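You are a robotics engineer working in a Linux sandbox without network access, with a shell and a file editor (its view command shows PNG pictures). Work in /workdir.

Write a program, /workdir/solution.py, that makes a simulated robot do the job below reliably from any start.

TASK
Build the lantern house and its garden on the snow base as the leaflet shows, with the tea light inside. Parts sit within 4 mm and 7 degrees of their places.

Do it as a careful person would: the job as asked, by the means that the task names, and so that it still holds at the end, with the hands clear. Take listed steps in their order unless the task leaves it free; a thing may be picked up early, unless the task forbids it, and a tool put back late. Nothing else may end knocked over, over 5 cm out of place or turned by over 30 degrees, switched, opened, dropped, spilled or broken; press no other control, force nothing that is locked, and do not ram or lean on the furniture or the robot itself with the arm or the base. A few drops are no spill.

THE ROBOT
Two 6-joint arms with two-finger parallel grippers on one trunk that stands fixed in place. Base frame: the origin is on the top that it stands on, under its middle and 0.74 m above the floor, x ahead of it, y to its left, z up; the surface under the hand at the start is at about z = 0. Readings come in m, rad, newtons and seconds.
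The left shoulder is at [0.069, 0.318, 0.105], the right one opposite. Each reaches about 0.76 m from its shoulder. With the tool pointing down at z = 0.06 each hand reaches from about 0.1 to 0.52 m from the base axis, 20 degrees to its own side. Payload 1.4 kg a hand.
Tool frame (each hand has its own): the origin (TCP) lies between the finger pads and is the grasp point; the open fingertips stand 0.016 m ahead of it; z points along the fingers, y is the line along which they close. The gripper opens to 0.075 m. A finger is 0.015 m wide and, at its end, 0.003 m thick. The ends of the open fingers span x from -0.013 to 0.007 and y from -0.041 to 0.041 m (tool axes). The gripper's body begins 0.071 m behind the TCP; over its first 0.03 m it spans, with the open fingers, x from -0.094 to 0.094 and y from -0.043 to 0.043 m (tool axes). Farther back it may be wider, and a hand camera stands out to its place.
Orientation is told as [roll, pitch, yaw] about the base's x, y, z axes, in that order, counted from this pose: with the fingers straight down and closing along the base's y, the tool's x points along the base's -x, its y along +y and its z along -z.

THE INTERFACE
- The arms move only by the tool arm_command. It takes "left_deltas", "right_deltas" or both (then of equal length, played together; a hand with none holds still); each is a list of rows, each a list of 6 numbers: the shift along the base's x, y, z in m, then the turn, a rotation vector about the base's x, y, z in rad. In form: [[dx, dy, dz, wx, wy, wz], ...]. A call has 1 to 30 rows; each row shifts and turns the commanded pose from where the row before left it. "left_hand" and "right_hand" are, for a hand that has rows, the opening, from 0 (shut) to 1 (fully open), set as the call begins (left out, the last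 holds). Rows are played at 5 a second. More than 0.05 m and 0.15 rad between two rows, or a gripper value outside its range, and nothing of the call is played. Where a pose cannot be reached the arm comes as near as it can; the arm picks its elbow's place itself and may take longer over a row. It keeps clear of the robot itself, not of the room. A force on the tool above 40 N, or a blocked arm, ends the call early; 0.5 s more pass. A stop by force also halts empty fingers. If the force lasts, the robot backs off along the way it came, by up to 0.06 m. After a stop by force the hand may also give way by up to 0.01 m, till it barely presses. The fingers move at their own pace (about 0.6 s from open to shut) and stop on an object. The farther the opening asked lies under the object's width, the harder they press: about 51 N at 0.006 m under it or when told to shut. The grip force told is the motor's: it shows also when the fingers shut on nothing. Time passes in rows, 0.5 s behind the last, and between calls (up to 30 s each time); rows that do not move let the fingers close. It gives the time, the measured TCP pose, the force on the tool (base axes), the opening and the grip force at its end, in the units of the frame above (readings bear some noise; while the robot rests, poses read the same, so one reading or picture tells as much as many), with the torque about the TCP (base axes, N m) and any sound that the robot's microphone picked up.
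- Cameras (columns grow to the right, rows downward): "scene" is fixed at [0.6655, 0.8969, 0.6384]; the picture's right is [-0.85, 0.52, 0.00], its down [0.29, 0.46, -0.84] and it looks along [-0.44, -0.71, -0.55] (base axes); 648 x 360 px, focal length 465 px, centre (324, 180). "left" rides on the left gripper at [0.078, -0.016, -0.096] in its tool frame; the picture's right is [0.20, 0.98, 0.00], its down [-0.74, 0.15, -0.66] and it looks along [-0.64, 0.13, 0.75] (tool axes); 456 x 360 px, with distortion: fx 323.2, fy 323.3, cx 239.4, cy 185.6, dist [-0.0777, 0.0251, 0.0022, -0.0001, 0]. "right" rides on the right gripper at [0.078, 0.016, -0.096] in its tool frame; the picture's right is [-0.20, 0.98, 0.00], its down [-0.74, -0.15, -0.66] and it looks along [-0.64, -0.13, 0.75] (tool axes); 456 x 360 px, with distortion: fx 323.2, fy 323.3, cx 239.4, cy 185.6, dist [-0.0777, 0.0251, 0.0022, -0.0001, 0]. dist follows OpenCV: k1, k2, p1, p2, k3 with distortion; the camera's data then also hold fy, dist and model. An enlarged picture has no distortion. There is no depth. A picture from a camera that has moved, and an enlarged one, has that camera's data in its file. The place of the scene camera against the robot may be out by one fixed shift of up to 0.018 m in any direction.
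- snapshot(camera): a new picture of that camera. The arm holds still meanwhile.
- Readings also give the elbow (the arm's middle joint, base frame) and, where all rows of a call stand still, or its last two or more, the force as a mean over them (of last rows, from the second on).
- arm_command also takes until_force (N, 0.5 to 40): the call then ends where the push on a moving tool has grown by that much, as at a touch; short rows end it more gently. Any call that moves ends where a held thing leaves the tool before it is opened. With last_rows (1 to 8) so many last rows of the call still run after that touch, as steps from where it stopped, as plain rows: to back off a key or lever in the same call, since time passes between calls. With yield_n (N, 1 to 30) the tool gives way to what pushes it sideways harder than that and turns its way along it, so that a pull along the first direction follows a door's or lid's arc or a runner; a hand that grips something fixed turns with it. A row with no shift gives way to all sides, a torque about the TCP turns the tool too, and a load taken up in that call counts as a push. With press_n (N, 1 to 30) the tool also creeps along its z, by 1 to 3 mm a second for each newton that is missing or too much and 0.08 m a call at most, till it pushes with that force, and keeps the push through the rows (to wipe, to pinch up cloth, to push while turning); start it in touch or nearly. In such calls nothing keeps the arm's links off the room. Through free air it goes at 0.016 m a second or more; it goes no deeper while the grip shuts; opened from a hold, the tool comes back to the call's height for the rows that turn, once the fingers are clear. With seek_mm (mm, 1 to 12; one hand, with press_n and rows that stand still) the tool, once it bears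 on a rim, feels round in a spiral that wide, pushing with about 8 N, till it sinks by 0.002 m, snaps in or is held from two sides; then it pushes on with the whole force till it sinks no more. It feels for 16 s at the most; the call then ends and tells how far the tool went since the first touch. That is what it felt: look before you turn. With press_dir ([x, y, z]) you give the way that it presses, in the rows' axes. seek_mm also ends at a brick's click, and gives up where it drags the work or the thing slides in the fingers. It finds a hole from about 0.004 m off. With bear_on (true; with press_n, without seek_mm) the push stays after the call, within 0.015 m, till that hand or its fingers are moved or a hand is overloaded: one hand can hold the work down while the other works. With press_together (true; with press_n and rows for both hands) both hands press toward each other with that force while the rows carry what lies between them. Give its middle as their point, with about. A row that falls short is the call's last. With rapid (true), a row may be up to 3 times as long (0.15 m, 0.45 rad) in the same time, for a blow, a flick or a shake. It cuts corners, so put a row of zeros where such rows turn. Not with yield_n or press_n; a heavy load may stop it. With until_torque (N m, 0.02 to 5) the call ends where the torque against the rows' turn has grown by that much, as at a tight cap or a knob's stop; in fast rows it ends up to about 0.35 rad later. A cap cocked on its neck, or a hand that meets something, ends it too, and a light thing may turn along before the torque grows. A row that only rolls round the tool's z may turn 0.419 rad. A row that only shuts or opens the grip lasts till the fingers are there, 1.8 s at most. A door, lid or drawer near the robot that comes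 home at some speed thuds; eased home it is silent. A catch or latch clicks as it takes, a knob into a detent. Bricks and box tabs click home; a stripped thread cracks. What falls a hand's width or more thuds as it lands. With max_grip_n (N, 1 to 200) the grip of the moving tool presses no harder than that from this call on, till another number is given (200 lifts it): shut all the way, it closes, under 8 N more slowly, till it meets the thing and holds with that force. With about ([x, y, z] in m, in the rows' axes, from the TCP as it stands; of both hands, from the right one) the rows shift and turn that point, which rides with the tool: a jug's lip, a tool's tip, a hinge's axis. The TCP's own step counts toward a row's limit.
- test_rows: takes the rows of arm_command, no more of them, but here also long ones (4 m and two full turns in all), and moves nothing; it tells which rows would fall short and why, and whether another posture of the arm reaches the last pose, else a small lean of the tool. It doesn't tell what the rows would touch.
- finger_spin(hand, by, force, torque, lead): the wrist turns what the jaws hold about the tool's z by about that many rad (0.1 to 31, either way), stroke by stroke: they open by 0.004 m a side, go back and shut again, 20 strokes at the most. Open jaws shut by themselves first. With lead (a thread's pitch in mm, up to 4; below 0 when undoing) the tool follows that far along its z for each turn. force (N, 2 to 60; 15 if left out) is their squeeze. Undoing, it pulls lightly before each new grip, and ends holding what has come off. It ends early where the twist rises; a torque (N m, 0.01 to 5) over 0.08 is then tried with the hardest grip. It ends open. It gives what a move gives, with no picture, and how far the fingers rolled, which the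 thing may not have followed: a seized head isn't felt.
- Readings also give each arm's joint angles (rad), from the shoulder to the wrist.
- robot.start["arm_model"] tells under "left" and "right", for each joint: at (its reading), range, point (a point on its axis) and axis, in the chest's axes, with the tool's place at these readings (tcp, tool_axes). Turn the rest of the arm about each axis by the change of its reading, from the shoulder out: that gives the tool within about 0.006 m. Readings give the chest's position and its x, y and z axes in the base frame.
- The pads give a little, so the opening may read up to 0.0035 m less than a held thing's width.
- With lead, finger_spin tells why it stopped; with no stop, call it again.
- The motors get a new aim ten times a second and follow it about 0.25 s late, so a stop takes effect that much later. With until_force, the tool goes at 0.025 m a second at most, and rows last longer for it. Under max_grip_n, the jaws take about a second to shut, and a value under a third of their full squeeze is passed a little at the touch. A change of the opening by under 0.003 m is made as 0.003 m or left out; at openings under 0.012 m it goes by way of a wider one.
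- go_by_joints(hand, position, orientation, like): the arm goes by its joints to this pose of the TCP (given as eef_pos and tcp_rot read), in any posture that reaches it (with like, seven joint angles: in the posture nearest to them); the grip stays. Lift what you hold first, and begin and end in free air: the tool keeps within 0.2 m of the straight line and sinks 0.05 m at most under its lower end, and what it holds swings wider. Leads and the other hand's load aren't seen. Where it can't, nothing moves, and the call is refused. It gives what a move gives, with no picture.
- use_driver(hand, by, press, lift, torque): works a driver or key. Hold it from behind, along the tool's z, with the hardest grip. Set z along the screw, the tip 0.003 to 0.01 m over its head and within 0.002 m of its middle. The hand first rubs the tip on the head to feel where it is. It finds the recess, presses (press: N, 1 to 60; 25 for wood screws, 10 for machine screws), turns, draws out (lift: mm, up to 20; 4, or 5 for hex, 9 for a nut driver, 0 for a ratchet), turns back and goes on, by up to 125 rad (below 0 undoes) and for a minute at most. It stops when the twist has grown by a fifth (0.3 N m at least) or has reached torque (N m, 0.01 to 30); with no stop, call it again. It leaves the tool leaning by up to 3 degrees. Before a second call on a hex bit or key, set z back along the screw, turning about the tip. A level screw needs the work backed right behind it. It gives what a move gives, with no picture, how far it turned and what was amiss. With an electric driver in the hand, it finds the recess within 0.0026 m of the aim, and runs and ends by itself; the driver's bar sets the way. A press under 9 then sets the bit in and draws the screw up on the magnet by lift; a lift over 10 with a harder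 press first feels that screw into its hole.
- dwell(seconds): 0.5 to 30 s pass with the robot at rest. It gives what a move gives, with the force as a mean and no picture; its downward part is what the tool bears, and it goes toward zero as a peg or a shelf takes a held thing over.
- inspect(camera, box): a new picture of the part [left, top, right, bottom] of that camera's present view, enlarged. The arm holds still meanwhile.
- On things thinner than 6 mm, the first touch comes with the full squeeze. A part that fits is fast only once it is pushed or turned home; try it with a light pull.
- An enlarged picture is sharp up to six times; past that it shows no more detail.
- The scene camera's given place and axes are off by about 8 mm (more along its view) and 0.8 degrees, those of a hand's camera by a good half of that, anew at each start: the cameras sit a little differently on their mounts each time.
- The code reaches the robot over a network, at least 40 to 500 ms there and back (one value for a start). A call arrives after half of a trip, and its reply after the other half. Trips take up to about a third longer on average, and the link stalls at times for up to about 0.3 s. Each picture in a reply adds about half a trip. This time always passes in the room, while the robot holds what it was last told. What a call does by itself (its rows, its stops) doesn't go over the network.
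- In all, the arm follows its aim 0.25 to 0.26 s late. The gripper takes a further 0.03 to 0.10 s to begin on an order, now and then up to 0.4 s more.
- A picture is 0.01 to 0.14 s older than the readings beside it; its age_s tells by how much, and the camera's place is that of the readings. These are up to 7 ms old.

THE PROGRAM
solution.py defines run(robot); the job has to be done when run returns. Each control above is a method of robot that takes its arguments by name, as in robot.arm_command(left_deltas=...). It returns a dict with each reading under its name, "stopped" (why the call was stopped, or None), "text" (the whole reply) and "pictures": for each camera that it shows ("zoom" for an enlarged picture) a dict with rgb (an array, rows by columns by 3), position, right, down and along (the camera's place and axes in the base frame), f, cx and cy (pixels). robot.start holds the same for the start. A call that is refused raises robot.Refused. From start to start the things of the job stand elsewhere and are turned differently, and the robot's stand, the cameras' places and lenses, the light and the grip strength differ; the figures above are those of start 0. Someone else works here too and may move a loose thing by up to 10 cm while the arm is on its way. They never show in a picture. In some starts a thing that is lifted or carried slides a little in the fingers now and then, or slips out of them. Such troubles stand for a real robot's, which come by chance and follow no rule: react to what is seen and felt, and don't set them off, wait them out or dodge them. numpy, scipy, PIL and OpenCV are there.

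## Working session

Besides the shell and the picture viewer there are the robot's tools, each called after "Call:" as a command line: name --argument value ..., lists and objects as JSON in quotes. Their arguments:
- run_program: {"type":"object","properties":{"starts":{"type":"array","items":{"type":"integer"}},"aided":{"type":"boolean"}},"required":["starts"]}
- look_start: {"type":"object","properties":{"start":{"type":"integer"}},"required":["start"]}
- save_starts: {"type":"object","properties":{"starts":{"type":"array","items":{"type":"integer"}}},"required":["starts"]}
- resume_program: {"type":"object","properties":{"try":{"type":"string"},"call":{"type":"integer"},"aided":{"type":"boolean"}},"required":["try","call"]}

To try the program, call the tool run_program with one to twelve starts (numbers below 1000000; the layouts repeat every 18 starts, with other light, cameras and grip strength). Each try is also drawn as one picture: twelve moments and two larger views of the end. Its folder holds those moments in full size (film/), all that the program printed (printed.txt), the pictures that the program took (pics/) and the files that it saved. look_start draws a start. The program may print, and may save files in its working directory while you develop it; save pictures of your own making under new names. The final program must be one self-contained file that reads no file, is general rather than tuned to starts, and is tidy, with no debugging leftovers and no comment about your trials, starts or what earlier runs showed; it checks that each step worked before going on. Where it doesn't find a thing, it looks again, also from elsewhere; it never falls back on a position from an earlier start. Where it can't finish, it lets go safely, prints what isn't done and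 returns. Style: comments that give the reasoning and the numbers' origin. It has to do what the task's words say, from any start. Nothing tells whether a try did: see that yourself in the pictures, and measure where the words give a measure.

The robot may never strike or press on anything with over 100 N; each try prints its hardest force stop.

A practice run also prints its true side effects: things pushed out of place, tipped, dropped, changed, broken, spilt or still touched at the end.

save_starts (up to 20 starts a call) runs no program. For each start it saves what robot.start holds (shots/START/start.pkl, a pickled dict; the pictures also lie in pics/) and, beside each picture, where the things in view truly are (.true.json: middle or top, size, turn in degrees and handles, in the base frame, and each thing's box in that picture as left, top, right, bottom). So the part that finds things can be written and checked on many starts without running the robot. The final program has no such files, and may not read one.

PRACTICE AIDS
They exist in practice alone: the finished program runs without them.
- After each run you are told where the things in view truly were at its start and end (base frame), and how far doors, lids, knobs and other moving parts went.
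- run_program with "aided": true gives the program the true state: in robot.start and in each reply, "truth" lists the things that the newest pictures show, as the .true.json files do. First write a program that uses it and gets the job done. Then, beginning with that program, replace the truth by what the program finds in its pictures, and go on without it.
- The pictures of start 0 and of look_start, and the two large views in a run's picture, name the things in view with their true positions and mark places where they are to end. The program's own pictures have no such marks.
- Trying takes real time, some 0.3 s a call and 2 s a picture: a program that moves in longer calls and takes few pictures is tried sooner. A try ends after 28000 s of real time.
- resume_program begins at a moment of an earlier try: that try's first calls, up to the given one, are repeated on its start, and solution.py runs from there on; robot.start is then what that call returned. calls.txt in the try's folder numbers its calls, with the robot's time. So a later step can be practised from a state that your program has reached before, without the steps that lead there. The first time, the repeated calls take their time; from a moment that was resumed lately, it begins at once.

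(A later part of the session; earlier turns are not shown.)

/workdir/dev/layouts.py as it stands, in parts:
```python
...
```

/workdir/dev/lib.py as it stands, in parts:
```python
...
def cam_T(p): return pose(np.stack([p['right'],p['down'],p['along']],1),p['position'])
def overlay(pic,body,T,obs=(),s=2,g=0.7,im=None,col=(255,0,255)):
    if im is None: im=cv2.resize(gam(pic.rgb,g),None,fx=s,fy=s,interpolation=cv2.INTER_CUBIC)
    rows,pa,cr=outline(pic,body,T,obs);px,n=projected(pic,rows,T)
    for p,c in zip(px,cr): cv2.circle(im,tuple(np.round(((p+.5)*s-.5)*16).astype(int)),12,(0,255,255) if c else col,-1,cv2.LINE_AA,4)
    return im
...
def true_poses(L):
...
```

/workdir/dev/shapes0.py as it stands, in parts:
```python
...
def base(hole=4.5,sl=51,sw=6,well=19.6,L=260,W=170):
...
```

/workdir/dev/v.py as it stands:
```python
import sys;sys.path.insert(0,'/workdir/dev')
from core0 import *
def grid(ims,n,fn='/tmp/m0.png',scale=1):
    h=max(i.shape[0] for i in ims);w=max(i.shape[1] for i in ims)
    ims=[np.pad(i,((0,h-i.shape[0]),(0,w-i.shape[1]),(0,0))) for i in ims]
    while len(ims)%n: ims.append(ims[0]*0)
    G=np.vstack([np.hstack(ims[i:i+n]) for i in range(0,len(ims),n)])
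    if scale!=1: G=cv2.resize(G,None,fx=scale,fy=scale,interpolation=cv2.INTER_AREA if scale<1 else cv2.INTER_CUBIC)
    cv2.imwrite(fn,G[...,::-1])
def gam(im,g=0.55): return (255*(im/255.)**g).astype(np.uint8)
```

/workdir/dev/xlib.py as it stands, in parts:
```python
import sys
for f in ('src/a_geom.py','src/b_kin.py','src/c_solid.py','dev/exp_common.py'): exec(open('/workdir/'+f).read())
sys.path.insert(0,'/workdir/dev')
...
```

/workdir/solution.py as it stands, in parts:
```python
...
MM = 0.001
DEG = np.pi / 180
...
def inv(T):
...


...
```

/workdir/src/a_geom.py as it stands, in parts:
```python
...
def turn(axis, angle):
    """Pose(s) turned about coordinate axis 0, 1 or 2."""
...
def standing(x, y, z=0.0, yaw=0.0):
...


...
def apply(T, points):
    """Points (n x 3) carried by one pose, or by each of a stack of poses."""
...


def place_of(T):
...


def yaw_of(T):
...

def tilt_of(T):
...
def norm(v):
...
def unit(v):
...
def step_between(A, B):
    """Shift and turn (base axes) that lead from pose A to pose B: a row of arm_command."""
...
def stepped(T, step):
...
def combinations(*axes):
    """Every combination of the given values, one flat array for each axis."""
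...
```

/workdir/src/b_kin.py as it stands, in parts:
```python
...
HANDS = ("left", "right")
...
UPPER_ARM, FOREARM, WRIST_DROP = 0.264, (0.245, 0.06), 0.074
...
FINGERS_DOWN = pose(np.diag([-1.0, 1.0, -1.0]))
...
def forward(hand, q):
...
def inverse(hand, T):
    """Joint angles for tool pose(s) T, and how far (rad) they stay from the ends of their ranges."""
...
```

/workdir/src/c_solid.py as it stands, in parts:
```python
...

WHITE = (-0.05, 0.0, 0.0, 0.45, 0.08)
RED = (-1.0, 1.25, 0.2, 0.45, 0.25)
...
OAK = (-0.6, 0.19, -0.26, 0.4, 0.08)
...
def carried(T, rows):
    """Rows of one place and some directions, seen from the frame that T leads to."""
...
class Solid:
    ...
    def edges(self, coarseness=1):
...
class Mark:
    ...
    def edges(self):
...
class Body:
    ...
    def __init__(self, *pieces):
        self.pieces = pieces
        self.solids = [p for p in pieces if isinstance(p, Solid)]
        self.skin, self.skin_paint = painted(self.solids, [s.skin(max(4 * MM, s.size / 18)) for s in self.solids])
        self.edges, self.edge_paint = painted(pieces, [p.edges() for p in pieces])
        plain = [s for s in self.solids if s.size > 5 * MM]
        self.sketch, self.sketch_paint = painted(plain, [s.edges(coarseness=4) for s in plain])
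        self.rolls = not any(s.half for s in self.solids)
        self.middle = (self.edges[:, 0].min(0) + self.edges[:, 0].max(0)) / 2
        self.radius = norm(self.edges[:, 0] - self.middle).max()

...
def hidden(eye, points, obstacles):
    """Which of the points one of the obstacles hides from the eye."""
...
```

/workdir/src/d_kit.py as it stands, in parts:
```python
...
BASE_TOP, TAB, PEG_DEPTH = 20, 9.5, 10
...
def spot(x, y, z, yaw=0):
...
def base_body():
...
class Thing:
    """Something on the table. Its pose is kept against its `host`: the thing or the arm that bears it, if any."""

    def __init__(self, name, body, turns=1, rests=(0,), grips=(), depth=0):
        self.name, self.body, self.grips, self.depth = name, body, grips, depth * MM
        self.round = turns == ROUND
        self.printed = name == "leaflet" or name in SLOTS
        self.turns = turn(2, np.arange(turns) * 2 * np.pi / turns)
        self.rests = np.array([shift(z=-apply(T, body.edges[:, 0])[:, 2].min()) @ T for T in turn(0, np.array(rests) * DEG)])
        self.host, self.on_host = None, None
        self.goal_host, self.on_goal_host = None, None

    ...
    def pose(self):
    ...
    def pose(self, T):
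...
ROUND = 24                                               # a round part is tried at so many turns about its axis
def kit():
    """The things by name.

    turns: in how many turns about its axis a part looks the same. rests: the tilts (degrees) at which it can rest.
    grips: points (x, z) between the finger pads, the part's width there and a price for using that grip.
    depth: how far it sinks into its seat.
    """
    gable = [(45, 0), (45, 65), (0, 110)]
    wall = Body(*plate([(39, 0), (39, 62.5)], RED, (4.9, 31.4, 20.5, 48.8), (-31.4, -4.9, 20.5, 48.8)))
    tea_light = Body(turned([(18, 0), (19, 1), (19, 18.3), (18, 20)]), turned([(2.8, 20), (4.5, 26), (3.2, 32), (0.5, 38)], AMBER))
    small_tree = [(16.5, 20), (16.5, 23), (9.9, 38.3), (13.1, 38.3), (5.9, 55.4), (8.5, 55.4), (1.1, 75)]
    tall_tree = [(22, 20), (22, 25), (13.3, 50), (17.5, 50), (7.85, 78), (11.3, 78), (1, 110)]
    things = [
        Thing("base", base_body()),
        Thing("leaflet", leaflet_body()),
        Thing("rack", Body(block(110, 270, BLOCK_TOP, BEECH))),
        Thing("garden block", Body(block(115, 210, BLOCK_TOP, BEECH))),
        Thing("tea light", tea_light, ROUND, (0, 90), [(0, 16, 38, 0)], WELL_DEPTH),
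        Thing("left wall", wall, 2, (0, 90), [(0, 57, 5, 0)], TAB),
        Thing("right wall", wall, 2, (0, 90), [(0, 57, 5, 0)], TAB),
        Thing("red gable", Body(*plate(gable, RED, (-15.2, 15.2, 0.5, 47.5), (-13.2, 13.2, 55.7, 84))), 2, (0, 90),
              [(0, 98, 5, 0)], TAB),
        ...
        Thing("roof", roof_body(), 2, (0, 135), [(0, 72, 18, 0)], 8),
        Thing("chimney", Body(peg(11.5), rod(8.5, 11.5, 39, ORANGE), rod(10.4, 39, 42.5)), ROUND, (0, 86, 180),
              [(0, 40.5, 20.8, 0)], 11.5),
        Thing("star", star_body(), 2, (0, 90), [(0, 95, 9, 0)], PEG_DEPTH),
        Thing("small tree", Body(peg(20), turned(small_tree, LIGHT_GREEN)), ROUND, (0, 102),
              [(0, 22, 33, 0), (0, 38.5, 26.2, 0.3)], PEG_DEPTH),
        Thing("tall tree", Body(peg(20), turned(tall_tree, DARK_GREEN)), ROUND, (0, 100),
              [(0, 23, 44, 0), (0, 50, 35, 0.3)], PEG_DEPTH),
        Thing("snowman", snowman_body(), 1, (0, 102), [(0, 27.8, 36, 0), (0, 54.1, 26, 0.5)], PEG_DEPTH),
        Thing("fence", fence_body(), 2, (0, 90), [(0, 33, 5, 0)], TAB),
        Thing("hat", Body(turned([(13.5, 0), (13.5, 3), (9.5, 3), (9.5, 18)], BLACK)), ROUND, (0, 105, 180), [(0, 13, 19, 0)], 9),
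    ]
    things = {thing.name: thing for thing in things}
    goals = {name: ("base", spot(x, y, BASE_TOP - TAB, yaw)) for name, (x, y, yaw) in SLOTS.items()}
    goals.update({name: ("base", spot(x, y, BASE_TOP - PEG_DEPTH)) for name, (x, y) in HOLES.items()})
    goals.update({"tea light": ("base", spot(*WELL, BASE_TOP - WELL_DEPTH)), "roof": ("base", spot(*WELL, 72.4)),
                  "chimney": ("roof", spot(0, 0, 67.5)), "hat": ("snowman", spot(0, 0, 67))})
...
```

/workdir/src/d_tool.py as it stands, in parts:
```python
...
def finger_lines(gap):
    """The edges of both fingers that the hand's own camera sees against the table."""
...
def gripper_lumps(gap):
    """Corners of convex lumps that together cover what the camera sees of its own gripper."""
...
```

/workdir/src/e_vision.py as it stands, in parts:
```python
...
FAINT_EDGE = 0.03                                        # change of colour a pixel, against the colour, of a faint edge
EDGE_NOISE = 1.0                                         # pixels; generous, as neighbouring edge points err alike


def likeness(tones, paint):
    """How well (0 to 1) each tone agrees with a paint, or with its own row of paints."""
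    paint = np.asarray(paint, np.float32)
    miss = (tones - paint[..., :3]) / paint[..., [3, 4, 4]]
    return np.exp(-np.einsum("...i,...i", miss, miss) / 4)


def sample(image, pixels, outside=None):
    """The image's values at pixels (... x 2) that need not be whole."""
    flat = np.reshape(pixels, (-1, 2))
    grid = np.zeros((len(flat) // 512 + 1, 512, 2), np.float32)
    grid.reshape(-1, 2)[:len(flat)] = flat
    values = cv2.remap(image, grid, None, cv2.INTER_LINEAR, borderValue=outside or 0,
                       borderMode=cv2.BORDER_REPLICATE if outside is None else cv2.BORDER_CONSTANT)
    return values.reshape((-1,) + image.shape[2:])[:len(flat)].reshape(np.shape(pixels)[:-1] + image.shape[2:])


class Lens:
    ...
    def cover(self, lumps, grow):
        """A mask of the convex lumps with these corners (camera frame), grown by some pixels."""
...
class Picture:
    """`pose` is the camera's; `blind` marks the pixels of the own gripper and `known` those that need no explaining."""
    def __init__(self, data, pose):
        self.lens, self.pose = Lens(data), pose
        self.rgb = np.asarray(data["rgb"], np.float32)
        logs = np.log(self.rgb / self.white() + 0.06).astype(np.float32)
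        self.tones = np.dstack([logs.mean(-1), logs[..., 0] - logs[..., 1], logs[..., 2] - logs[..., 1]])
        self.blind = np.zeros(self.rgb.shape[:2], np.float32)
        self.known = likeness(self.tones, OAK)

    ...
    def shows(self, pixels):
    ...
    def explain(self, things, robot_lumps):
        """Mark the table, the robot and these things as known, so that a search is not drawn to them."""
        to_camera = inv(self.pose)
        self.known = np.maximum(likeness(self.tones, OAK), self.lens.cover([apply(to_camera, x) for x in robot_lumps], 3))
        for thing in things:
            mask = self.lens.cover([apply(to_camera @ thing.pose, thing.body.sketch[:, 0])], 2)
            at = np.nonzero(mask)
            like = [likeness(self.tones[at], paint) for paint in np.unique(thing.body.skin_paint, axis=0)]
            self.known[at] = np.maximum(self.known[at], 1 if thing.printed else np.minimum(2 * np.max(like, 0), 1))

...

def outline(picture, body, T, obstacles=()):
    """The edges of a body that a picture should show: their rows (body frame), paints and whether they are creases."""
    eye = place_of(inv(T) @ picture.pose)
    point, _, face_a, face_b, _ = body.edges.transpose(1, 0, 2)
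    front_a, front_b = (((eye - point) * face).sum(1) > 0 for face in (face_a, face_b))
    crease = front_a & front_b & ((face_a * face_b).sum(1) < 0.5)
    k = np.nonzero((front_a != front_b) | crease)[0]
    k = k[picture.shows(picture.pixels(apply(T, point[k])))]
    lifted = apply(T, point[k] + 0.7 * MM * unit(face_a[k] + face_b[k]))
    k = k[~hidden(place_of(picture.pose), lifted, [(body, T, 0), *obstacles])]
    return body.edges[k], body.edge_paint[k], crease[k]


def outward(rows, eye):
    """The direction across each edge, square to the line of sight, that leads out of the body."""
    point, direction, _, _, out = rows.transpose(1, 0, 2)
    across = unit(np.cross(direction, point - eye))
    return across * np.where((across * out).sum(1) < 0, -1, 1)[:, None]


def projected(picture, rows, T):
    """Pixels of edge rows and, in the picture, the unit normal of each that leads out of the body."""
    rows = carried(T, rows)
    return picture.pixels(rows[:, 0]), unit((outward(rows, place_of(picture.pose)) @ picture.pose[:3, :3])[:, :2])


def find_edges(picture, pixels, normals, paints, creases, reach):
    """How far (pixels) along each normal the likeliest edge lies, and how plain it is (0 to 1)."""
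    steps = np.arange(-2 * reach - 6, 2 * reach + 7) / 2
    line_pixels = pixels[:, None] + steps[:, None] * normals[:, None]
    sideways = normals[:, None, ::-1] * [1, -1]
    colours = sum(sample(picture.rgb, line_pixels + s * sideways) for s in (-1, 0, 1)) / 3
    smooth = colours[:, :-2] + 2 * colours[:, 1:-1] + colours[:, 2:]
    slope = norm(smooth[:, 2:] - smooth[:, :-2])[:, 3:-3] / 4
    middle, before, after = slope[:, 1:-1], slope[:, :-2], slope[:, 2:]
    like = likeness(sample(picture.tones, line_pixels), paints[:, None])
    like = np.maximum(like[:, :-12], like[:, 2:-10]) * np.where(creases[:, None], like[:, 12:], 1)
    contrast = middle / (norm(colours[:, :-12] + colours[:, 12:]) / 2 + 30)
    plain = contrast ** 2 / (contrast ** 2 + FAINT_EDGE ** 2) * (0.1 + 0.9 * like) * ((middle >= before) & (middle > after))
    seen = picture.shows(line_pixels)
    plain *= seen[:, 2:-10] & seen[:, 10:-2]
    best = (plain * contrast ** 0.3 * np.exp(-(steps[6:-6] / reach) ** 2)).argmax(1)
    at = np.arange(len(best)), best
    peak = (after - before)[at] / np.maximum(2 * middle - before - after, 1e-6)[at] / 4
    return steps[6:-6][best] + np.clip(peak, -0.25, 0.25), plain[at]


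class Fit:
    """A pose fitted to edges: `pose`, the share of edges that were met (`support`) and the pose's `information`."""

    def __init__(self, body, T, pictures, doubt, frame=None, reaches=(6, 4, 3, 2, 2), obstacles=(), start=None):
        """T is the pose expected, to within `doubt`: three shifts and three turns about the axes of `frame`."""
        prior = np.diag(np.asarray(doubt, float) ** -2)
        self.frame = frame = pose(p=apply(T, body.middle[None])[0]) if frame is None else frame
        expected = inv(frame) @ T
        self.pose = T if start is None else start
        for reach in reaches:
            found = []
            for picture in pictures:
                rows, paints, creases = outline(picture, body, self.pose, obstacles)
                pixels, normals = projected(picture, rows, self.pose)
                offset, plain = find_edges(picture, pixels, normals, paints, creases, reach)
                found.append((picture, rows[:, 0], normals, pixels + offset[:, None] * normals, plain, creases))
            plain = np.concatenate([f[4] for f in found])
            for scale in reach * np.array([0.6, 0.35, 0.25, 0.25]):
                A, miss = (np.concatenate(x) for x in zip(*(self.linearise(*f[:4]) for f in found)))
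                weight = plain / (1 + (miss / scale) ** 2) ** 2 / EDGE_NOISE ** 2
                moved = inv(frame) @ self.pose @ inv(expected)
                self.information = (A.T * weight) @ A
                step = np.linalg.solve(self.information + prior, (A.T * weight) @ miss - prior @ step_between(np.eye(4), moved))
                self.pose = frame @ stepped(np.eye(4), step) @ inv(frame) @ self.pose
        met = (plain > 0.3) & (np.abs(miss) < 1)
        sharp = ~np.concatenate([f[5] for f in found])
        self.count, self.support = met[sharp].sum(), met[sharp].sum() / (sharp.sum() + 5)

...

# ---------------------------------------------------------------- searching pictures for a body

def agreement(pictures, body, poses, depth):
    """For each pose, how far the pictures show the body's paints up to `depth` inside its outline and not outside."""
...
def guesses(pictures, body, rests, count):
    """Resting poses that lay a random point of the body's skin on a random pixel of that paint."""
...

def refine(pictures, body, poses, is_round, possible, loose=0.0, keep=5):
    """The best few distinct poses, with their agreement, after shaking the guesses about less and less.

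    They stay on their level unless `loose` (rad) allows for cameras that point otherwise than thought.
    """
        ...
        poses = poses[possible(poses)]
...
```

```bash
cd /workdir && python - <<'E'
s=open('src/e_vision.py').read()
s=s.replace('''def outline(picture, body, T, obstacles=()):''','''def outline(picture, body, T, obstacles=(), marks=True):''')
s=s.replace('''    k = np.nonzero((front_a != front_b) | crease)[0]
''','''    k = np.nonzero(((front_a != front_b) | crease) & (marks | face_b.any(1)))[0]
''')
s=s.replace('''        """T is the pose expected, to within `doubt`: three shifts and three turns about the axes of `frame`."""''','''        """T is the pose expected, to within `doubt`: three shifts and three turns about the axes of `frame`.

        Each round looks `reach` pixels to either side of the edges. Marks lie close together, so wide rounds skip them.
        """''')
s=s.replace("outline(picture, body, self.pose, obstacles)","outline(picture, body, self.pose, obstacles, reach <= 6 or not body.solids)")
a=s.index('def refine(')
s=s[:a]+'''def refine(pictures, thing, poses, possible, loose=0.0, keep=4):
    """The best few distinct poses, with their agreement, after shaking the guesses about less and less.

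    They stay on their level unless `loose` (rad) allows for cameras that point otherwise than thought.
    """
    body = thing.body
    marks = body.middle + body.radius * np.eye(3)
    for size, count in ((0.3, 48), (0.2, 32), (0.13, 20), (0.08, 12), (0.05, 8), (0.03, 6), (0.015, keep)):
        poses = poses[possible(poses)]
        value = agreement(pictures, body, poses, max(size, 0.1) * body.radius)
        order = np.argsort(-value)[:1000]
        places, best = apply(poses, marks), []
        while len(order) and len(best) < count:
            best.append(order[0])
            twins = apply(poses[order[0]] @ thing.guises, marks)
            order = order[norm(places[order, None] - twins).max(2).min(1) > 0.5 * body.radius]
        poses, value = poses[best], value[best]
        if count == keep or not len(poses):
            return poses, value
        poses = np.repeat(poses, 900 // count, 0)
        shake = RANDOM.normal(size=(len(poses), 6)) * size * RANDOM.uniform(0.1, 1, (len(poses), 1))
        shake[::900 // count] = 0
        shake *= [body.radius, body.radius, 5 * loose * body.radius, 5 * loose, 5 * loose, 1]
        poses = stepped(poses @ pose(p=body.middle), shake) @ pose(p=-body.middle)
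'''
open('src/e_vision.py','w').write(s)
s=open('src/c_solid.py').read()
s=s.replace("        self.rolls = not any(s.half for s in self.solids)\n","")
open('src/c_solid.py','w').write(s)
s=open('src/d_kit.py').read()
s=s.replace('''    def __init__(self, name, body, turns=1, rests=(0,), grips=(), depth=0):''','''    def __init__(self, name, body, turns=1, rests=(0,), grips=(), depth=0, guises=None):''')
s=s.replace('''        self.turns = turn(2, np.arange(turns) * 2 * np.pi / turns)
''','''        self.turns, self.guises = (turn(2, np.arange(n) * 2 * np.pi / n) for n in (turns, guises or turns))
''')
s=s.replace('Thing("base", base_body()),','Thing("base", base_body(), guises=2),')
s=s.replace('[(0, 27.8, 36, 0), (0, 54.1, 26, 0.5)], PEG_DEPTH),','[(0, 27.8, 36, 0), (0, 54.1, 26, 0.5)], PEG_DEPTH, guises=ROUND),')
s=s.replace('''    turns: in how many turns about its axis a part looks the same. rests: the tilts (degrees) at which it can rest.
''','''    turns: in how many turns about its axis a part is the same. guises: in how many its outline alone is.
    rests: the tilts (degrees) at which it can rest.
''')
open('src/d_kit.py','w').write(s)
E
cat > src/f_arm.py <<'E'


# ---------------------------------------------------------------- an arm as it truly stands
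# The motors read each joint a few degrees off, shoulder and elbow sag with reach, and the camera sits a little off
# its mount. These fourteen errors are fitted to pictures of the fingers and of the base.

USUAL_ERRORS = np.r_[np.zeros(6), 0.03, 0.02, np.zeros(6)]
ERROR_SPREAD = np.r_[[2.2 * DEG] * 6, 0.015, 0.015, [4 * MM] * 3, [0.4 * DEG] * 3]
PLAY = np.r_[[0.6 * MM] * 3, [0.15 * DEG] * 3]           # what such a fit leaves unexplained at the camera


def camera_pose(data):
    return pose(np.stack([data["right"], data["down"], data["along"]], 1), data["position"])


def joint_errors(errors, q):
    """True joint angles less their readings."""
    pitch = q[..., 1] + q[..., 2] + q[..., 3] - np.pi
    fore = FOREARM[0] * np.sin(q[..., 1] + q[..., 2] - 0.24) - 0.1 * np.sin(pitch)
    whole = UPPER_ARM * np.sin(q[..., 1]) + fore
    return errors[:6] + whole[..., None] * errors[6] * np.eye(6)[1] + fore[..., None] * errors[7] * np.eye(6)[2]


class Sighting:
    """Where a camera saw the base from joint readings q or, without q, its own fingers."""

    def __init__(self, arm, picture, fit, q=None):
        self.arm, self.q, self.seen = arm, q, inv(picture.pose) @ fit.pose
        play = np.diag(PLAY ** 2) * (0.01 if q is None else 1)
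        spread = np.linalg.inv(fit.information + np.diag(ERROR_SPREAD[8:] ** -2) / 100) + play
        self.weight = np.linalg.inv(np.linalg.cholesky(spread))

    def miss(self, errors, base):
        mount = self.arm.nominal_mount @ stepped(np.eye(4), errors[8:])
        tool = base if self.q is None else forward(self.arm.hand, self.q + joint_errors(errors, self.q))
        return self.weight @ step_between(np.eye(4), inv(tool @ mount) @ base @ inv(self.seen))


def calibrate(arms, sightings, base):
    """Fit the arms' errors to the sightings. Gives the pose of the base, which lies flat on the table."""
    def misses(x):
        errors = {arm: USUAL_ERRORS + ERROR_SPREAD * e for arm, e in zip(arms, x[3:].reshape(len(arms), -1))}
        T = standing(x[0] / 100, x[1] / 100, 0, x[2] / 30)
        each = [s.miss(errors[s.arm], T) for s in sightings]
        return np.concatenate([x[3:]] + [miss / (1 + miss @ miss / 40) ** 0.25 for miss in each])

    first = np.r_[100 * base[:2, 3], 30 * yaw_of(base), *[(arm.errors - USUAL_ERRORS) / ERROR_SPREAD for arm in arms]]
    x = least_squares(misses, first, diff_step=None, xtol=1e-4, ftol=1e-4).x
    for arm, e in zip(arms, x[3:].reshape(len(arms), -1)):
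        arm.errors = USUAL_ERRORS + ERROR_SPREAD * e
    return standing(x[0] / 100, x[1] / 100, 0, x[2] / 30)
E
cat > dev/t2.py <<'E'
from lib import *
K=kit()
class A:
    def __init__(s,h,st):
        s.hand=h;s.errors=USUAL_ERRORS.copy()
        s.nominal_mount=inv(pose(Rotation.from_euler('xyz',st[h+'_tcp_rot']).as_matrix(),st[h+'_eef_pos'])@FINGERS_DOWN)@cam_T(st['pictures'][h])
def possible(T): 
    p=place_of(T);return (p[:,0]>0.05)&(np.hypot(p[:,0]-0.06,np.maximum(np.abs(p[:,1])-0.3,0))<0.6)&(np.abs(p[:,2])<0.06)&(tilt_of(T)<0.15)
def fingers(a,d,gap):
    p=Picture(d,a.nominal_mount);body=finger_lines(gap)
    # coarse shift by trying camera shifts
    rows,pa,cr=outline(p,body,np.eye(4));px,n=projected(p,rows,np.eye(4));best=None
    F=[Fit(body,np.eye(4),[p],ERROR_SPREAD[8:],p.pose,(12,8,5,3,3),start=pose(p=p.pose[:3,:3]@[x,y,0])) for x,y in zip(*combinations([-.005,0,.005],[-.005,0,.005]))]
    f=max(F,key=lambda f:f.count);print('fing',np.round([f.support for f in F],2));return Sighting(a,p,f)
ALL={}
for s in (0,1,3,5):
    out,log,tr=pickle.load(open(f'../runs/008_start{s}/out.pkl','rb'));P=true_poses(tr);st=pickle.load(open(f'../shots/{s}/start.pkl','rb'))
    arms={h:A(h,st) for h in HANDS};S=[fingers(arms[h],st['pictures'][h],st[h+'_finger_gap']) for h in HANDS];kinds=['f','f'];calibrate(list(arms.values()),S,P['base']);pics=[]
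    for o in out:
        if o['kind']=='finger':continue
        a=arms[o['h']];q=inverse(a.hand,cam_T(o['p'])@inv(a.nominal_mount))[0];M=a.nominal_mount@stepped(np.eye(4),a.errors[8:])
        p=Picture(o['p'],forward(a.hand,q)@M);p.blind=p.lens.cover([apply(inv(M),x) for x in gripper_lumps(o['gap'])],3);pics.append((a,q,p,o['kind']))
        b=K['base'].body;T,v=refine([p],K['base'],guesses([p],b,K['base'].rests,3000),possible,0.07,3)
        F=[Fit(b,x@h,[p],[.03]*3+[.1]*3,p.pose,reaches=(16,10,7,6,4,3,2)) for x in T for h in K['base'].guises]
        if not F:continue
        f=max(F,key=lambda f:f.support*f.count)
        if f.support>0.75 and f.count>200: S.append(Sighting(a,p,f,q));kinds.append(o['kind'][0])
        elif o['kind']=='base':print('miss',f.support,f.count)
    print(s,''.join(x.arm.hand[0].upper()+k+' ' for x,k in zip(S,kinds)))
    for nb in(0,2,3,5):
        use=[x for i,(x,k) in enumerate(zip(S,kinds)) if k!='b' or sum(kinds[j]=='b' and S[j].arm is x.arm for j in range(i))<nb]
        for a in arms.values():a.errors=USUAL_ERRORS.copy()
        t=time.time();B=calibrate(list(arms.values()),use,P['base']@spot(10,10,0,2))
        print(nb,(step_between(P['base'],B)*[1e3,1e3,1,1,1,57.3])[[0,1,5]].round(1),'chi',np.round([norm(x.miss(x.arm.errors,B)) for x in S],1),round(time.time()-t,1))
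    for a in arms.values():print((a.errors*np.r_[[57.3]*6,1,1,[1e3]*3,[57.3]*3]).round(2))
    for a,q,p,k in pics:p.pose=forward(a.hand,q+joint_errors(a.errors,q))@a.nominal_mount@stepped(np.eye(4),a.errors[8:])
    ALL[s]=([(p.rgb.astype(np.uint8),p.lens.focal,p.lens.centre,p.lens.distortion,p.pose,p.blind.astype(np.uint8),k,a.hand,q) for a,q,p,k in pics],P)
pickle.dump(ALL,open('/tmp/cal.pkl','wb'))
E
cd dev && python t2.py
```

```text
fing [0.48 0.47 0.32 0.67 0.36 0.33 0.42 0.4  0.31]
fing [0.23 0.31 0.3  0.25 0.35 0.52 0.48 0.7  0.7 ]
miss 0.9363057324840764 147
miss 0.9574468085106383 135
miss 0.5470085470085471 192
miss 0.49382716049382713 120
miss 0.5542168674698795 138
miss 0.4524590163934426 138
0 Lf Rf Ls Ls Lb Lb Rb 
0 [ 9.8 -2.7  0.3] chi [ 0.5  0.2  2.4  2.2  9.8  9.6 29.7] 0.2
2 [13.1 -3.2 -1.1] chi [0.6 0.3 3.1 2.4 1.1 1.9 0.1] 0.4
3 [13.1 -3.2 -1.1] chi [0.6 0.3 3.1 2.4 1.1 1.9 0.1] 0.4
5 [13.1 -3.2 -1.1] chi [0.6 0.3 3.1 2.4 1.1 1.9 0.1] 0.4
[ 0.51 -0.1  -0.92 -2.48 -0.54 -0.28  0.03  0.02 -0.43  3.12  7.42  0.25  0.04  0.43]
[-0.34 -1.56  0.08  0.14  1.13 -2.93  0.03  0.02 -4.47 -5.38  8.39  0.12  0.01  0.19]
fing [0.32 0.47 0.36 0.69 0.69 0.41 0.69 0.4  0.4 ]
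fing [0.18 0.19 0.54 0.08 0.35 0.38 0.24 0.25 0.25]
miss 0.49421965317919075 171
miss 0.96875 186
miss 0.9187817258883249 181
miss 0.9683544303797469 153
1 Lf Rf Ls Rs Rs Lb Lb Lb Rb Rb 
0 [ 0.4 -1.3 -0.5] chi [ 0.6  0.9  0.4  2.1  3.7 15.9 13.4 16.  11.5 16.3] 0.3
2 [ 4.7  0.2 -0.2] chi [1.5 3.4 3.5 4.8 4.  2.8 2.  6.4 2.2 4.1] 0.5
3 [ 5.2 -0.6 -0.4] chi [1.1 3.4 3.6 4.8 4.  3.7 2.4 4.3 2.2 4.1] 0.5
5 [ 5.2 -0.6 -0.4] chi [1.1 3.4 3.6 4.8 4.  3.7 2.4 4.3 2.2 4.1] 0.5
[ 1.26 -1.23  0.36 -3.09  1.5  -0.43  0.04  0.04 -0.77 -1.17  7.11  0.38 -0.32  0.61]
[ 0.24  0.03 -2.2   1.24  1.69 -3.52  0.03  0.02  4.02 -6.79 -8.8   0.03 -0.33  0.39]
fing [0.69 0.69 0.69 0.69 0.69 0.52 0.23 0.23 0.39]
fing [0.27 0.66 0.66 0.38 0.53 0.66 0.25 0.34 0.17]
miss 0.38023952095808383 127
3 Lf Rf Ls Rs Rs Lb Lb Lb Lb Lb Rb Rb Rb Rb 
0 [ 5.9 -1.6 -1.6] chi [ 0.2  0.4  1.6  2.7  2.1  9.8 13.1 15.2 13.6 12.1 10.2 10.7  9.5  7.6] 0.2
2 [ 2.2  0.3 -0.4] chi [1.2 1.6 3.7 6.4 1.4 1.3 3.4 8.3 7.6 9.3 2.6 1.1 6.3 4.2] 0.4
3 [-0.2  0.5 -0.6] chi [1.9 1.1 4.  7.4 1.7 2.3 3.9 5.8 8.2 8.5 1.8 1.9 2.5 3.9] 0.5
5 [-0.9 -0.3 -0.4] chi [1.6 1.2 5.  8.2 2.1 2.5 5.3 5.8 3.4 3.6 2.7 1.4 3.3 2.6] 0.7
[-0.83 -0.18 -0.9   1.31 -0.7   0.09  0.05  0.04  3.68 -0.15 -3.26 -0.12 -0.07  0.12]
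[-1.05 -0.27 -0.66  2.01 -0.24  1.25  0.05  0.03  4.24 -2.08 -3.68  0.46 -0.36 -0.08]
fing [0.7  0.7  0.7  0.7  0.7  0.7  0.21 0.07 0.15]
fing [0.08 0.18 0.22 0.47 0.44 0.23 0.7  0.23 0.29]
miss 0.8578431372549019 175
miss 0.2346368715083799 84
miss 0.3103448275862069 99
miss 0.7914438502673797 148
miss 0.4666666666666667 98
5 Lf Rf Ls Ls Rs Rs Lb Lb Rb Rb Rb 
0 [-9.5  3.8  1. ] chi [ 0.2  0.3  1.1  0.9  1.2  2.1 12.4  9.4 13.2 12.7 13.8] 0.3
2 [-11.3   8.1   1.6] chi [1.3 0.4 2.  2.8 1.5 2.5 3.8 1.7 3.5 3.  3.2] 0.6
3 [-11.3   8.2   1.6] chi [1.3 0.4 1.9 2.8 1.7 2.3 3.7 1.7 3.7 3.3 2.1] 0.7
5 [-11.3   8.2   1.6] chi [1.3 0.4 1.9 2.8 1.7 2.3 3.7 1.7 3.7 3.3 2.1] 0.7
[-2.06  0.12 -0.34  4.07  0.61 -0.73  0.03  0.02  1.66 -1.99 -0.24 -0.36  0.37 -0.15]
[ 1.25 -0.37 -0.42  0.44 -0.91 -1.73  0.03  0.02 -3.44  3.96  6.94  0.02  0.16  0.15]
```

```bash
cd /workdir/dev && python - <<'E'
s=open('t2.py').read()
s=s.replace("elif o['kind']=='base':print('miss',f.support,f.count)","elif o['kind']=='base' and f.support<0.7:ims.append(overlay(p,b,f.pose,s=1,im=overlay(p,b,T[0],s=1,col=(0,255,0))))")
s=s.replace("ALL={}","ALL={};ims=[]").replace(";print('fing',np.round([f.support for f in F],2))","").replace("for nb in(0,2,3,5)","for nb in(5,)").replace("f.count>200","f.count>120")
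s=s.replace("    for a in arms.values():print(","    if s==3:print(np.array([np.linalg.solve(x.weight,x.miss(x.arm.errors,B))*np.r_[[1e3]*3,[57.3]*3] for x in S]).round(1))\n    if 0:print(")
s+="grid(ims[:8],4,scale=0.9)\n"
open('t2.py','w').write(s)
E
python t2.py
```

```text
0 Lf Rf Ls Ls Lb Lb Lb Lb Rb 
5 [13.3 -2.8 -1.1] chi [0.6 0.3 2.9 2.9 2.9 2.2 2.3 2.1 0.1] 0.5
1 Lf Rf Ls Rs Rs Lb Lb Lb Rb Rb Rb Rb Rb 
5 [ 3.7 -2.8 -0.3] chi [1.3 3.4 3.3 2.4 5.9 4.4 2.6 4.2 2.1 3.1 5.6 3.5 2.3] 0.7
3 Lf Rf Ls Rs Rs Lb Lb Lb Lb Lb Rb Rb Rb Rb 
5 [-0.9 -0.3 -0.4] chi [1.6 1.2 5.  8.2 2.1 2.5 5.3 5.8 3.4 3.6 2.7 1.4 3.3 2.6] 0.6
[[-0.3  0.2  0.4  0.2  0.2 -0. ]
 [-0.9 -0.3  0.1 -0.1  0.4  0. ]
 [ 8.8  6.8 -2.1  0.9 -0.8 -0.2]
 [10.1  5.7 -3.4  0.7 -1.1  0.1]
 [ 2.4 -0.4 -2.3 -0.2 -0.5 -0.1]
 [-1.7 -1.2  0.5  0.   0.2 -0. ]
 [-1.3  3.5 -0.   0.5  0.5  0.6]
 [-2.7  1.5 -0.7 -0.5  0.   0. ]
 [ 0.5 -0.  -0.7  0.3 -0.5 -0. ]
 [ 0.2 -1.8 -0.3 -0.4 -0.  -0.3]
 [ 0.1  1.9  1.   0.1 -0.1 -0. ]
 [-0.4  0.6  0.1  0.3 -0.1  0. ]
 [-0.4 -2.1  0.5 -0.  -0.  -0. ]
 [-0.8 -0.7 -1.2 -0.3  0.4  0.1]]
5 Lf Rf Ls Ls Rs Rs Lb Lb Lb Rb Rb Rb Rb 
5 [-11.1   8.8   1.7] chi [1.  0.7 1.6 2.6 1.6 2.6 2.2 4.1 2.6 3.2 4.2 2.8 2.4] 0.7
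```

View /tmp/m0.png

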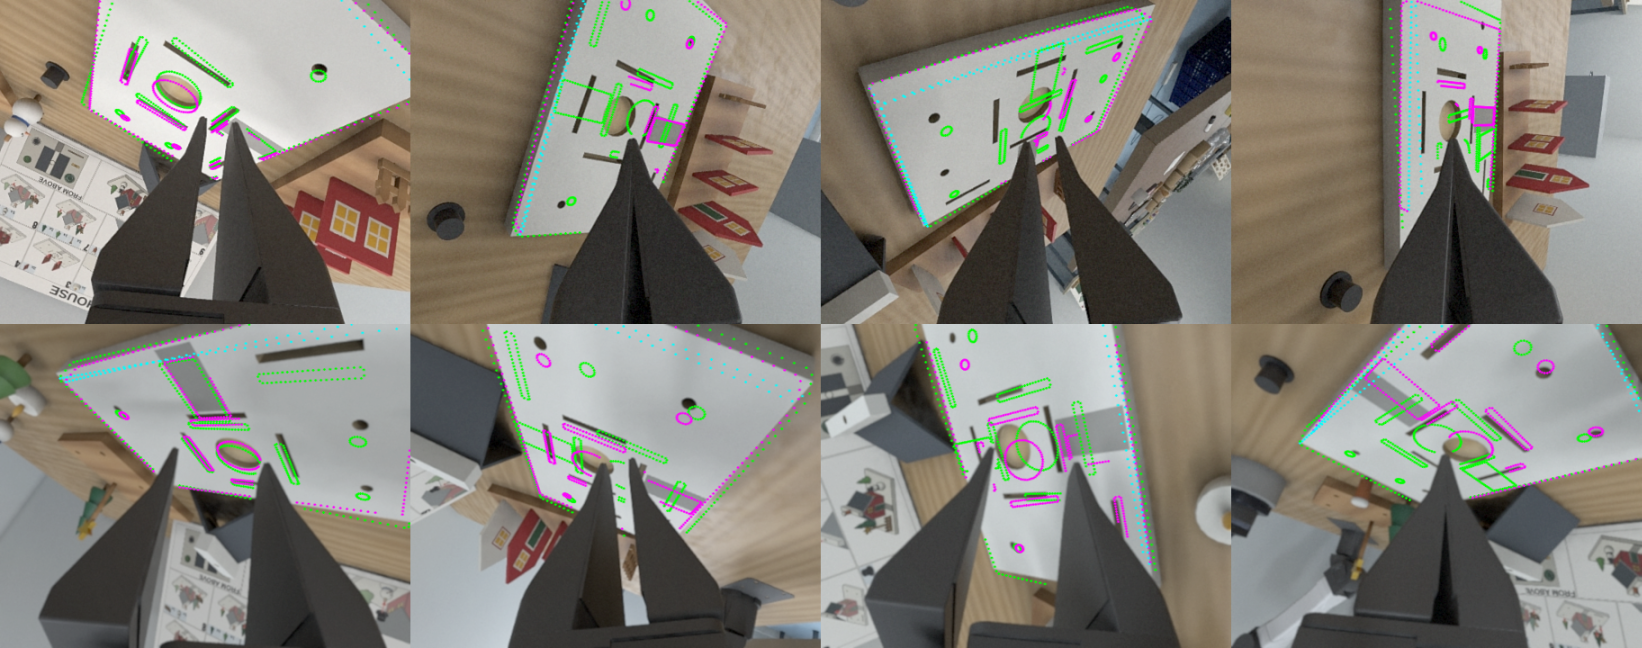

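```bash
cd /workdir && python - <<'E'
s=open('src/e_vision.py').read()
a=s.index('def likeness');b=s.index('def sample')
s=s[:a]+'''def likeness(tones, paint, upward=0.0):
    """How well (0 to 1) each tone agrees with a paint, or with its own row of paints.

    The less a face points upward, the darker it may be; shade is warm, as it is lit by the oak top.
    """
    paint = np.asarray(paint, np.float32)
    miss = tones - paint[..., :3]
    shade = np.clip(-miss[..., 0], 0, 1 - 0.7 * np.float32(upward))
    miss = (miss + shade[..., None] * SHADE) / paint[..., [3, 4, 4]]
    return np.exp(-np.einsum("...i,...i", miss, miss) / 4)


'''+s[b:]
s=s.replace('EDGE_NOISE = 1.0 ','SHADE = np.float32([1, -0.04, 0.07])\nEDGE_NOISE = 1.0 ')
a=s.index('def outline');b=s.index('class Fit')
s=s[:a]+'''def outward(rows, eye):
    """The direction across each edge, square to the line of sight, that leads out of the body."""
    point, direction, _, _, out = rows.transpose(1, 0, 2)
    across = unit(np.cross(direction, point - eye))
    return across * np.where((across * out).sum(1) < 0, -1, 1)[:, None]


class Outline:
    """The edges of a body that a picture should show, and where along each one's normal the picture has an edge."""

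    def __init__(self, picture, body, T, obstacles, reach):
        eye = place_of(inv(T) @ picture.pose)
        point, _, face_a, face_b, _ = body.edges.transpose(1, 0, 2)
        front_a, front_b = (((eye - point) * face).sum(1) > 0 for face in (face_a, face_b))
        crease = front_a & front_b & ((face_a * face_b).sum(1) < 0.5)
        wanted = face_b.any(1) | (reach <= 6 or not body.solids)       # marks lie too close together for a wide look
        k = np.nonzero(((front_a != front_b) | crease) & wanted)[0]
        k = k[picture.shows(picture.pixels(apply(T, point[k])))]
        lifted = apply(T, point[k] + 0.7 * MM * unit(face_a[k] + face_b[k]))
        k = k[~hidden(place_of(picture.pose), lifted, [(body, T, 0), *obstacles])]
        rows = carried(T, body.edges[k])
        out = outward(rows, place_of(picture.pose))
        a_within = np.where(crease[k], ((rows[:, 2] - rows[:, 3]) * out).sum(1) < 0, front_a[k])
        self.picture, self.points, self.paints, self.creases = picture, point[k], body.edge_paint[k], crease[k]
        self.upward = np.where(a_within[:, None], rows[:, 2:4, 2], rows[:, 3:1:-1, 2])
        self.pixels, self.normals = picture.pixels(rows[:, 0]), unit((out @ picture.pose[:3, :3])[:, :2])
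        self.targets, self.plain = self.find(reach)

    def find(self, reach):
        """The likeliest edge within `reach` pixels of each point, and how plain it is (0 to 1)."""
        steps = np.arange(-2 * reach - 6, 2 * reach + 7) / 2
        pixels = self.pixels[:, None] + steps[:, None] * self.normals[:, None]
        sideways = self.normals[:, None, ::-1] * [1, -1]
        colours = sum(sample(self.picture.rgb, pixels + s * sideways) for s in (-1, 0, 1)) / 3
        smooth = colours[:, :-2] + 2 * colours[:, 1:-1] + colours[:, 2:]
        slope = norm(smooth[:, 2:] - smooth[:, :-2])[:, 3:-3] / 4
        middle, before, after = slope[:, 1:-1], slope[:, :-2], slope[:, 2:]
        contrast = middle / (norm(colours[:, :-12] + colours[:, 12:]) / 2 + 30)
        tones, seen = sample(self.picture.tones, pixels), self.picture.shows(pixels)
        inner, outer = (likeness(tones, self.paints[:, None], self.upward[:, n, None]) for n in (0, 1))
        inner, outer = np.maximum(inner[:, :-12], inner[:, 2:-10]), outer[:, 12:]
        plain = contrast ** 2 / (contrast ** 2 + FAINT_EDGE ** 2) * (0.1 + 0.9 * inner)
        plain *= (middle >= before) & (middle > after) & seen[:, 2:-10] & seen[:, 10:-2]
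        beyond = np.where(self.creases[:, None], 0.2 + outer, 1 - 0.6 * outer)
        best = (plain * beyond * contrast ** 0.3 * np.exp(-(steps[6:-6] / reach) ** 2)).argmax(1)
        at = np.arange(len(best)), best
        peak = np.clip((after - before)[at] / np.maximum(2 * middle - before - after, 1e-6)[at] / 4, -0.25, 0.25)
        return self.pixels + (steps[6:-6][best] + peak)[:, None] * self.normals, plain[at]

    def linearise(self, T, frame):
        """How each edge's miss (pixels) changes with a small step of the pose T in `frame`, and the miss itself."""
        points = apply(T, self.points)
        seen = apply(inv(self.picture.pose), points)
        pull = np.c_[self.normals, -(self.normals * seen[:, :2]).sum(1) / seen[:, 2]] * self.picture.lens.focal[0] / seen[:, 2:]
        pull = pull @ (inv(self.picture.pose) @ frame)[:3, :3]
        return (np.c_[pull, np.cross(apply(inv(frame), points), pull)],
                ((self.targets - self.picture.pixels(points)) * self.normals).sum(1))


class Fit:
    """A pose fitted to edges, with the number (`count`) and share (`support`) of the edges that were met."""

    def __init__(self, body, T, pictures, doubt, frame=None, reaches=(6, 4, 3, 2, 2), obstacles=(), start=None):
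        """T is the pose expected, to within `doubt`: three shifts and three turns about the axes of `frame`."""
        prior = np.diag(np.asarray(doubt, float) ** -2)
        frame = pose(p=apply(T, body.middle[None])[0]) if frame is None else frame
        self.pose = T if start is None else start
        for reach in reaches:
            self.outlines = [Outline(picture, body, self.pose, obstacles, reach) for picture in pictures]
            plain = np.concatenate([o.plain for o in self.outlines])
            for scale in reach * np.array([0.6, 0.35, 0.25, 0.25]):
                A, miss = (np.concatenate(x) for x in zip(*(o.linearise(self.pose, frame) for o in self.outlines)))
                weight = plain / (1 + (miss / scale) ** 2) ** 2 / EDGE_NOISE ** 2
                strayed = step_between(np.eye(4), inv(frame) @ self.pose @ inv(T) @ frame)
                self.information = (A.T * weight) @ A
                step = np.linalg.solve(self.information + prior, (A.T * weight) @ miss - prior @ strayed)
                self.pose = frame @ stepped(np.eye(4), step) @ inv(frame) @ self.pose
        met = ((plain > 0.3) & (np.abs(miss) < 1))[~np.concatenate([o.creases for o in self.outlines])]
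        self.count, self.support = met.sum(), met.sum() / (len(met) + 5)


'''+s[s.index('# ---------------------------------------------------------------- searching'):]
s=s.replace("self.known = likeness(self.tones, OAK)","self.known = likeness(self.tones, OAK, 1)").replace("np.maximum(likeness(self.tones, OAK),","np.maximum(likeness(self.tones, OAK, 1),")
open('src/e_vision.py','w').write(s)
s=open('src/c_solid.py').read()
s=s.replace("WHITE = (-0.05, 0.0, 0.0, 0.45, 0.08)","WHITE = (0.05, 0.0, 0.0, 0.25, 0.07)")
open('src/c_solid.py','w').write(s)
s=open('dev/lib.py').read()
s=s.replace("rows,pa,cr=outline(pic,body,T,obs);px,n=projected(pic,rows,T)","o=Outline(pic,body,T,obs,2);px,cr=o.pixels,o.creases")
open('dev/lib.py','w').write(s)
s=open('dev/t2.py').read()
s=s.replace("    rows,pa,cr=outline(p,body,np.eye(4));px,n=projected(p,rows,np.eye(4));best=None\n","")
open('dev/t2.py','w').write(s)
E
cd dev; python t2.py
```

```text
0 Lf Rf Ls Ls Rs Lb Lb Lb Lb Rb Rb Rb 
5 [13.  -1.5 -0.5] chi [0.7 0.7 3.1 3.  3.6 2.7 1.8 1.3 1.9 2.5 2.4 2.3] 0.6
1 Lf Rf Ls Ls Rs Rs Lb Lb Lb Lb Rb Rb Rb Rb 
5 [ 3.9 -2.2 -0.4] chi [1.2 3.2 4.3 3.6 2.7 6.5 3.6 3.  3.7 3.8 2.7 2.8 5.1 4.8] 0.7
3 Lf Rf Ls Rs Rs Rs Lb Lb Lb Lb Lb Rb Rb Rb Rb 
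5 [-1.6 -0.8 -0.6] chi [1.6 1.2 3.5 7.5 1.2 3.6 2.5 5.2 5.7 3.2 3.7 2.7 1.6 2.9 2.6] 0.7
[[-0.4  0.2  0.4  0.2  0.2 -0. ]
 [-0.9 -0.3  0.1 -0.1  0.4 -0. ]
 [ 4.1  5.2 -0.7  0.7 -0.3 -0.2]
 [14.1  5.4 -0.3  0.8 -1.4 -0.2]
 [-1.   1.5 -0.2  0.1  0.  -0.1]
 [-5.5 -2.3  5.5 -0.6  0.2 -0.3]
 [-1.8 -1.2  0.4  0.   0.2 -0. ]
 [-1.4  3.3 -0.   0.4  0.5  0.6]
 [-2.5  1.2 -0.8 -0.6 -0.   0. ]
 [ 0.5  0.1 -0.8  0.2 -0.5 -0. ]
 [ 0.4 -1.9 -0.3 -0.4 -0.1 -0.3]
 [-0.   2.1  0.6  0.1  0.1  0. ]
 [-0.6  0.7  0.2  0.3 -0.1  0.1]
 [ 0.1 -1.8  0.5  0.  -0.1 -0. ]
 [-0.8 -0.6 -1.1 -0.2  0.4  0.2]]
5 Lf Rf Ls Ls Rs Rs Lb Lb Lb Lb Lb Rb Rb Rb Rb 
5 [-12.1   9.9   1.9] chi [1.2 0.7 4.  3.  1.8 3.4 4.4 3.2 3.8 2.3 3.6 3.5 3.9 2.8 2.6] 0.7
```

```bash
cd /workdir/dev && cat >> lib.py <<'E'
def repic(x):
    rgb,f,c,d,T,bl=x[:6];p=Picture(dict(rgb=rgb,f=f[0],fy=f[1],cx=c[0],cy=c[1],dist=d),T);p.blind=bl.astype(np.float32);return p
E
cat > t3.py <<'E'
from lib import *
K=kit();b=K['base'].body;ALL=pickle.load(open('/tmp/cal.pkl','rb'))
piece=np.repeat(np.arange(len(b.pieces)),[len(p.edges()) for p in b.pieces])
from scipy.spatial import cKDTree
tree=cKDTree(b.edges[:,0]);R=[]
for s,(pics,P) in ALL.items():
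    for n,t in K.items(): t.on_host=P.get(n)
    for x in pics:
        p=repic(x);F=[Fit(b,P['base']@spot(dx,0,0),[p],[.02]*3+[.05]*3,reaches=(16,10,7,6,4,3,2,2)) for dx in(0,)];f=F[0]
        if f.support<0.8 or f.count<150:continue
        o=f.outlines[0];A,m=o.linearise(f.pose,f.pose);j=tree.query(o.points)[1];out=unit(b.edges[j,4])
        g=(A[:,:3]*out).sum(1)/1e3
        for jj,mm,gg,pl,cr in zip(j,m,g,o.plain,o.creases):
            if pl>0.4 and abs(mm)<1.5:R.append((piece[jj],*np.round(unit(b.edges[jj,4]),1),mm,gg,cr))
R=np.array(R);names=['block','well','path']+list(SLOTS)+list(HOLES)
for i,n in enumerate(names):
    r=R[R[:,0]==i]
    if n=='block':
        for up in(1,-1):
            print(n,up,[ (tuple(d),len(x),round(float(np.median(x[:,4])),2)) for d in([1,0],[-1,0],[0,1],[0,-1]) for x in [r[(r[:,1:3]@d>0.6)&(r[:,3]*up>0.5)]] if len(x)])
    else:
        # px bias + growth + shift
        A=np.c_[np.ones(len(r)),r[:,5],r[:,5]*r[:,1],r[:,5]*r[:,2]];c=np.linalg.lstsq(A,r[:,4],rcond=None)[0]
        print(n,len(r),'px bias %.2f  white grows %.2f mm  shift %.2f %.2f'%tuple(c),[round(float(np.median((x[:,4]-c[0])/x[:,5])),2) for d in([1,0],[-1,0],[0,1],[0,-1]) for x in [r[(r[:,1:3]@d>0.8)]]])
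E
python t3.py
```

```text
block 1 [((1, 0), 636, 0.04), ((-1, 0), 679, 0.08), ((0, 1), 1421, 0.03), ((0, -1), 1337, 0.05)]
block -1 [((1, 0), 27, -0.44), ((-1, 0), 114, -0.33), ((0, 1), 198, -0.32), ((0, -1), 273, -0.47)]
well 2157 px bias 0.28  white grows -0.05 mm  shift -0.03 0.01 [-0.11, -0.07, -0.06, -0.04]
path 2354 px bias 0.27  white grows -0.16 mm  shift 0.00 0.05 [-0.22, -0.21, -0.05, -0.12]
left wall 1548 px bias 0.06  white grows 0.37 mm  shift -0.13 0.05 [0.24, 0.48, 0.43, 0.38]
right wall 1648 px bias 0.13  white grows 0.32 mm  shift 0.06 -0.02 [0.35, 0.27, 0.28, 0.33]
red gable 1675 px bias 0.15  white grows 0.30 mm  shift -0.04 0.02 [0.2, 0.25, 0.32, 0.23]
white gable 1731 px bias 0.15  white grows 0.28 mm  shift -0.04 -0.01 [0.2, 0.31, 0.24, 0.31]
fence 1179 px bias 0.08  white grows 0.30 mm  shift -0.17 0.06 [0.25, 0.4, 0.35, 0.22]
star 491 px bias 0.35  white grows 0.13 mm  shift -0.11 0.06 [0.04, 0.2, 0.1, 0.13]
small tree 493 px bias 0.50  white grows -0.00 mm  shift -0.01 -0.04 [-0.05, 0.05, -0.06, 0.04]
tall tree 498 px bias 0.38  white grows 0.11 mm  shift -0.06 -0.03 [0.08, 0.13, 0.05, 0.18]
snowman 552 px bias 0.46  white grows 0.02 mm  shift 0.02 -0.05 [-0.05, 0.01, -0.03, 0.01]
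```

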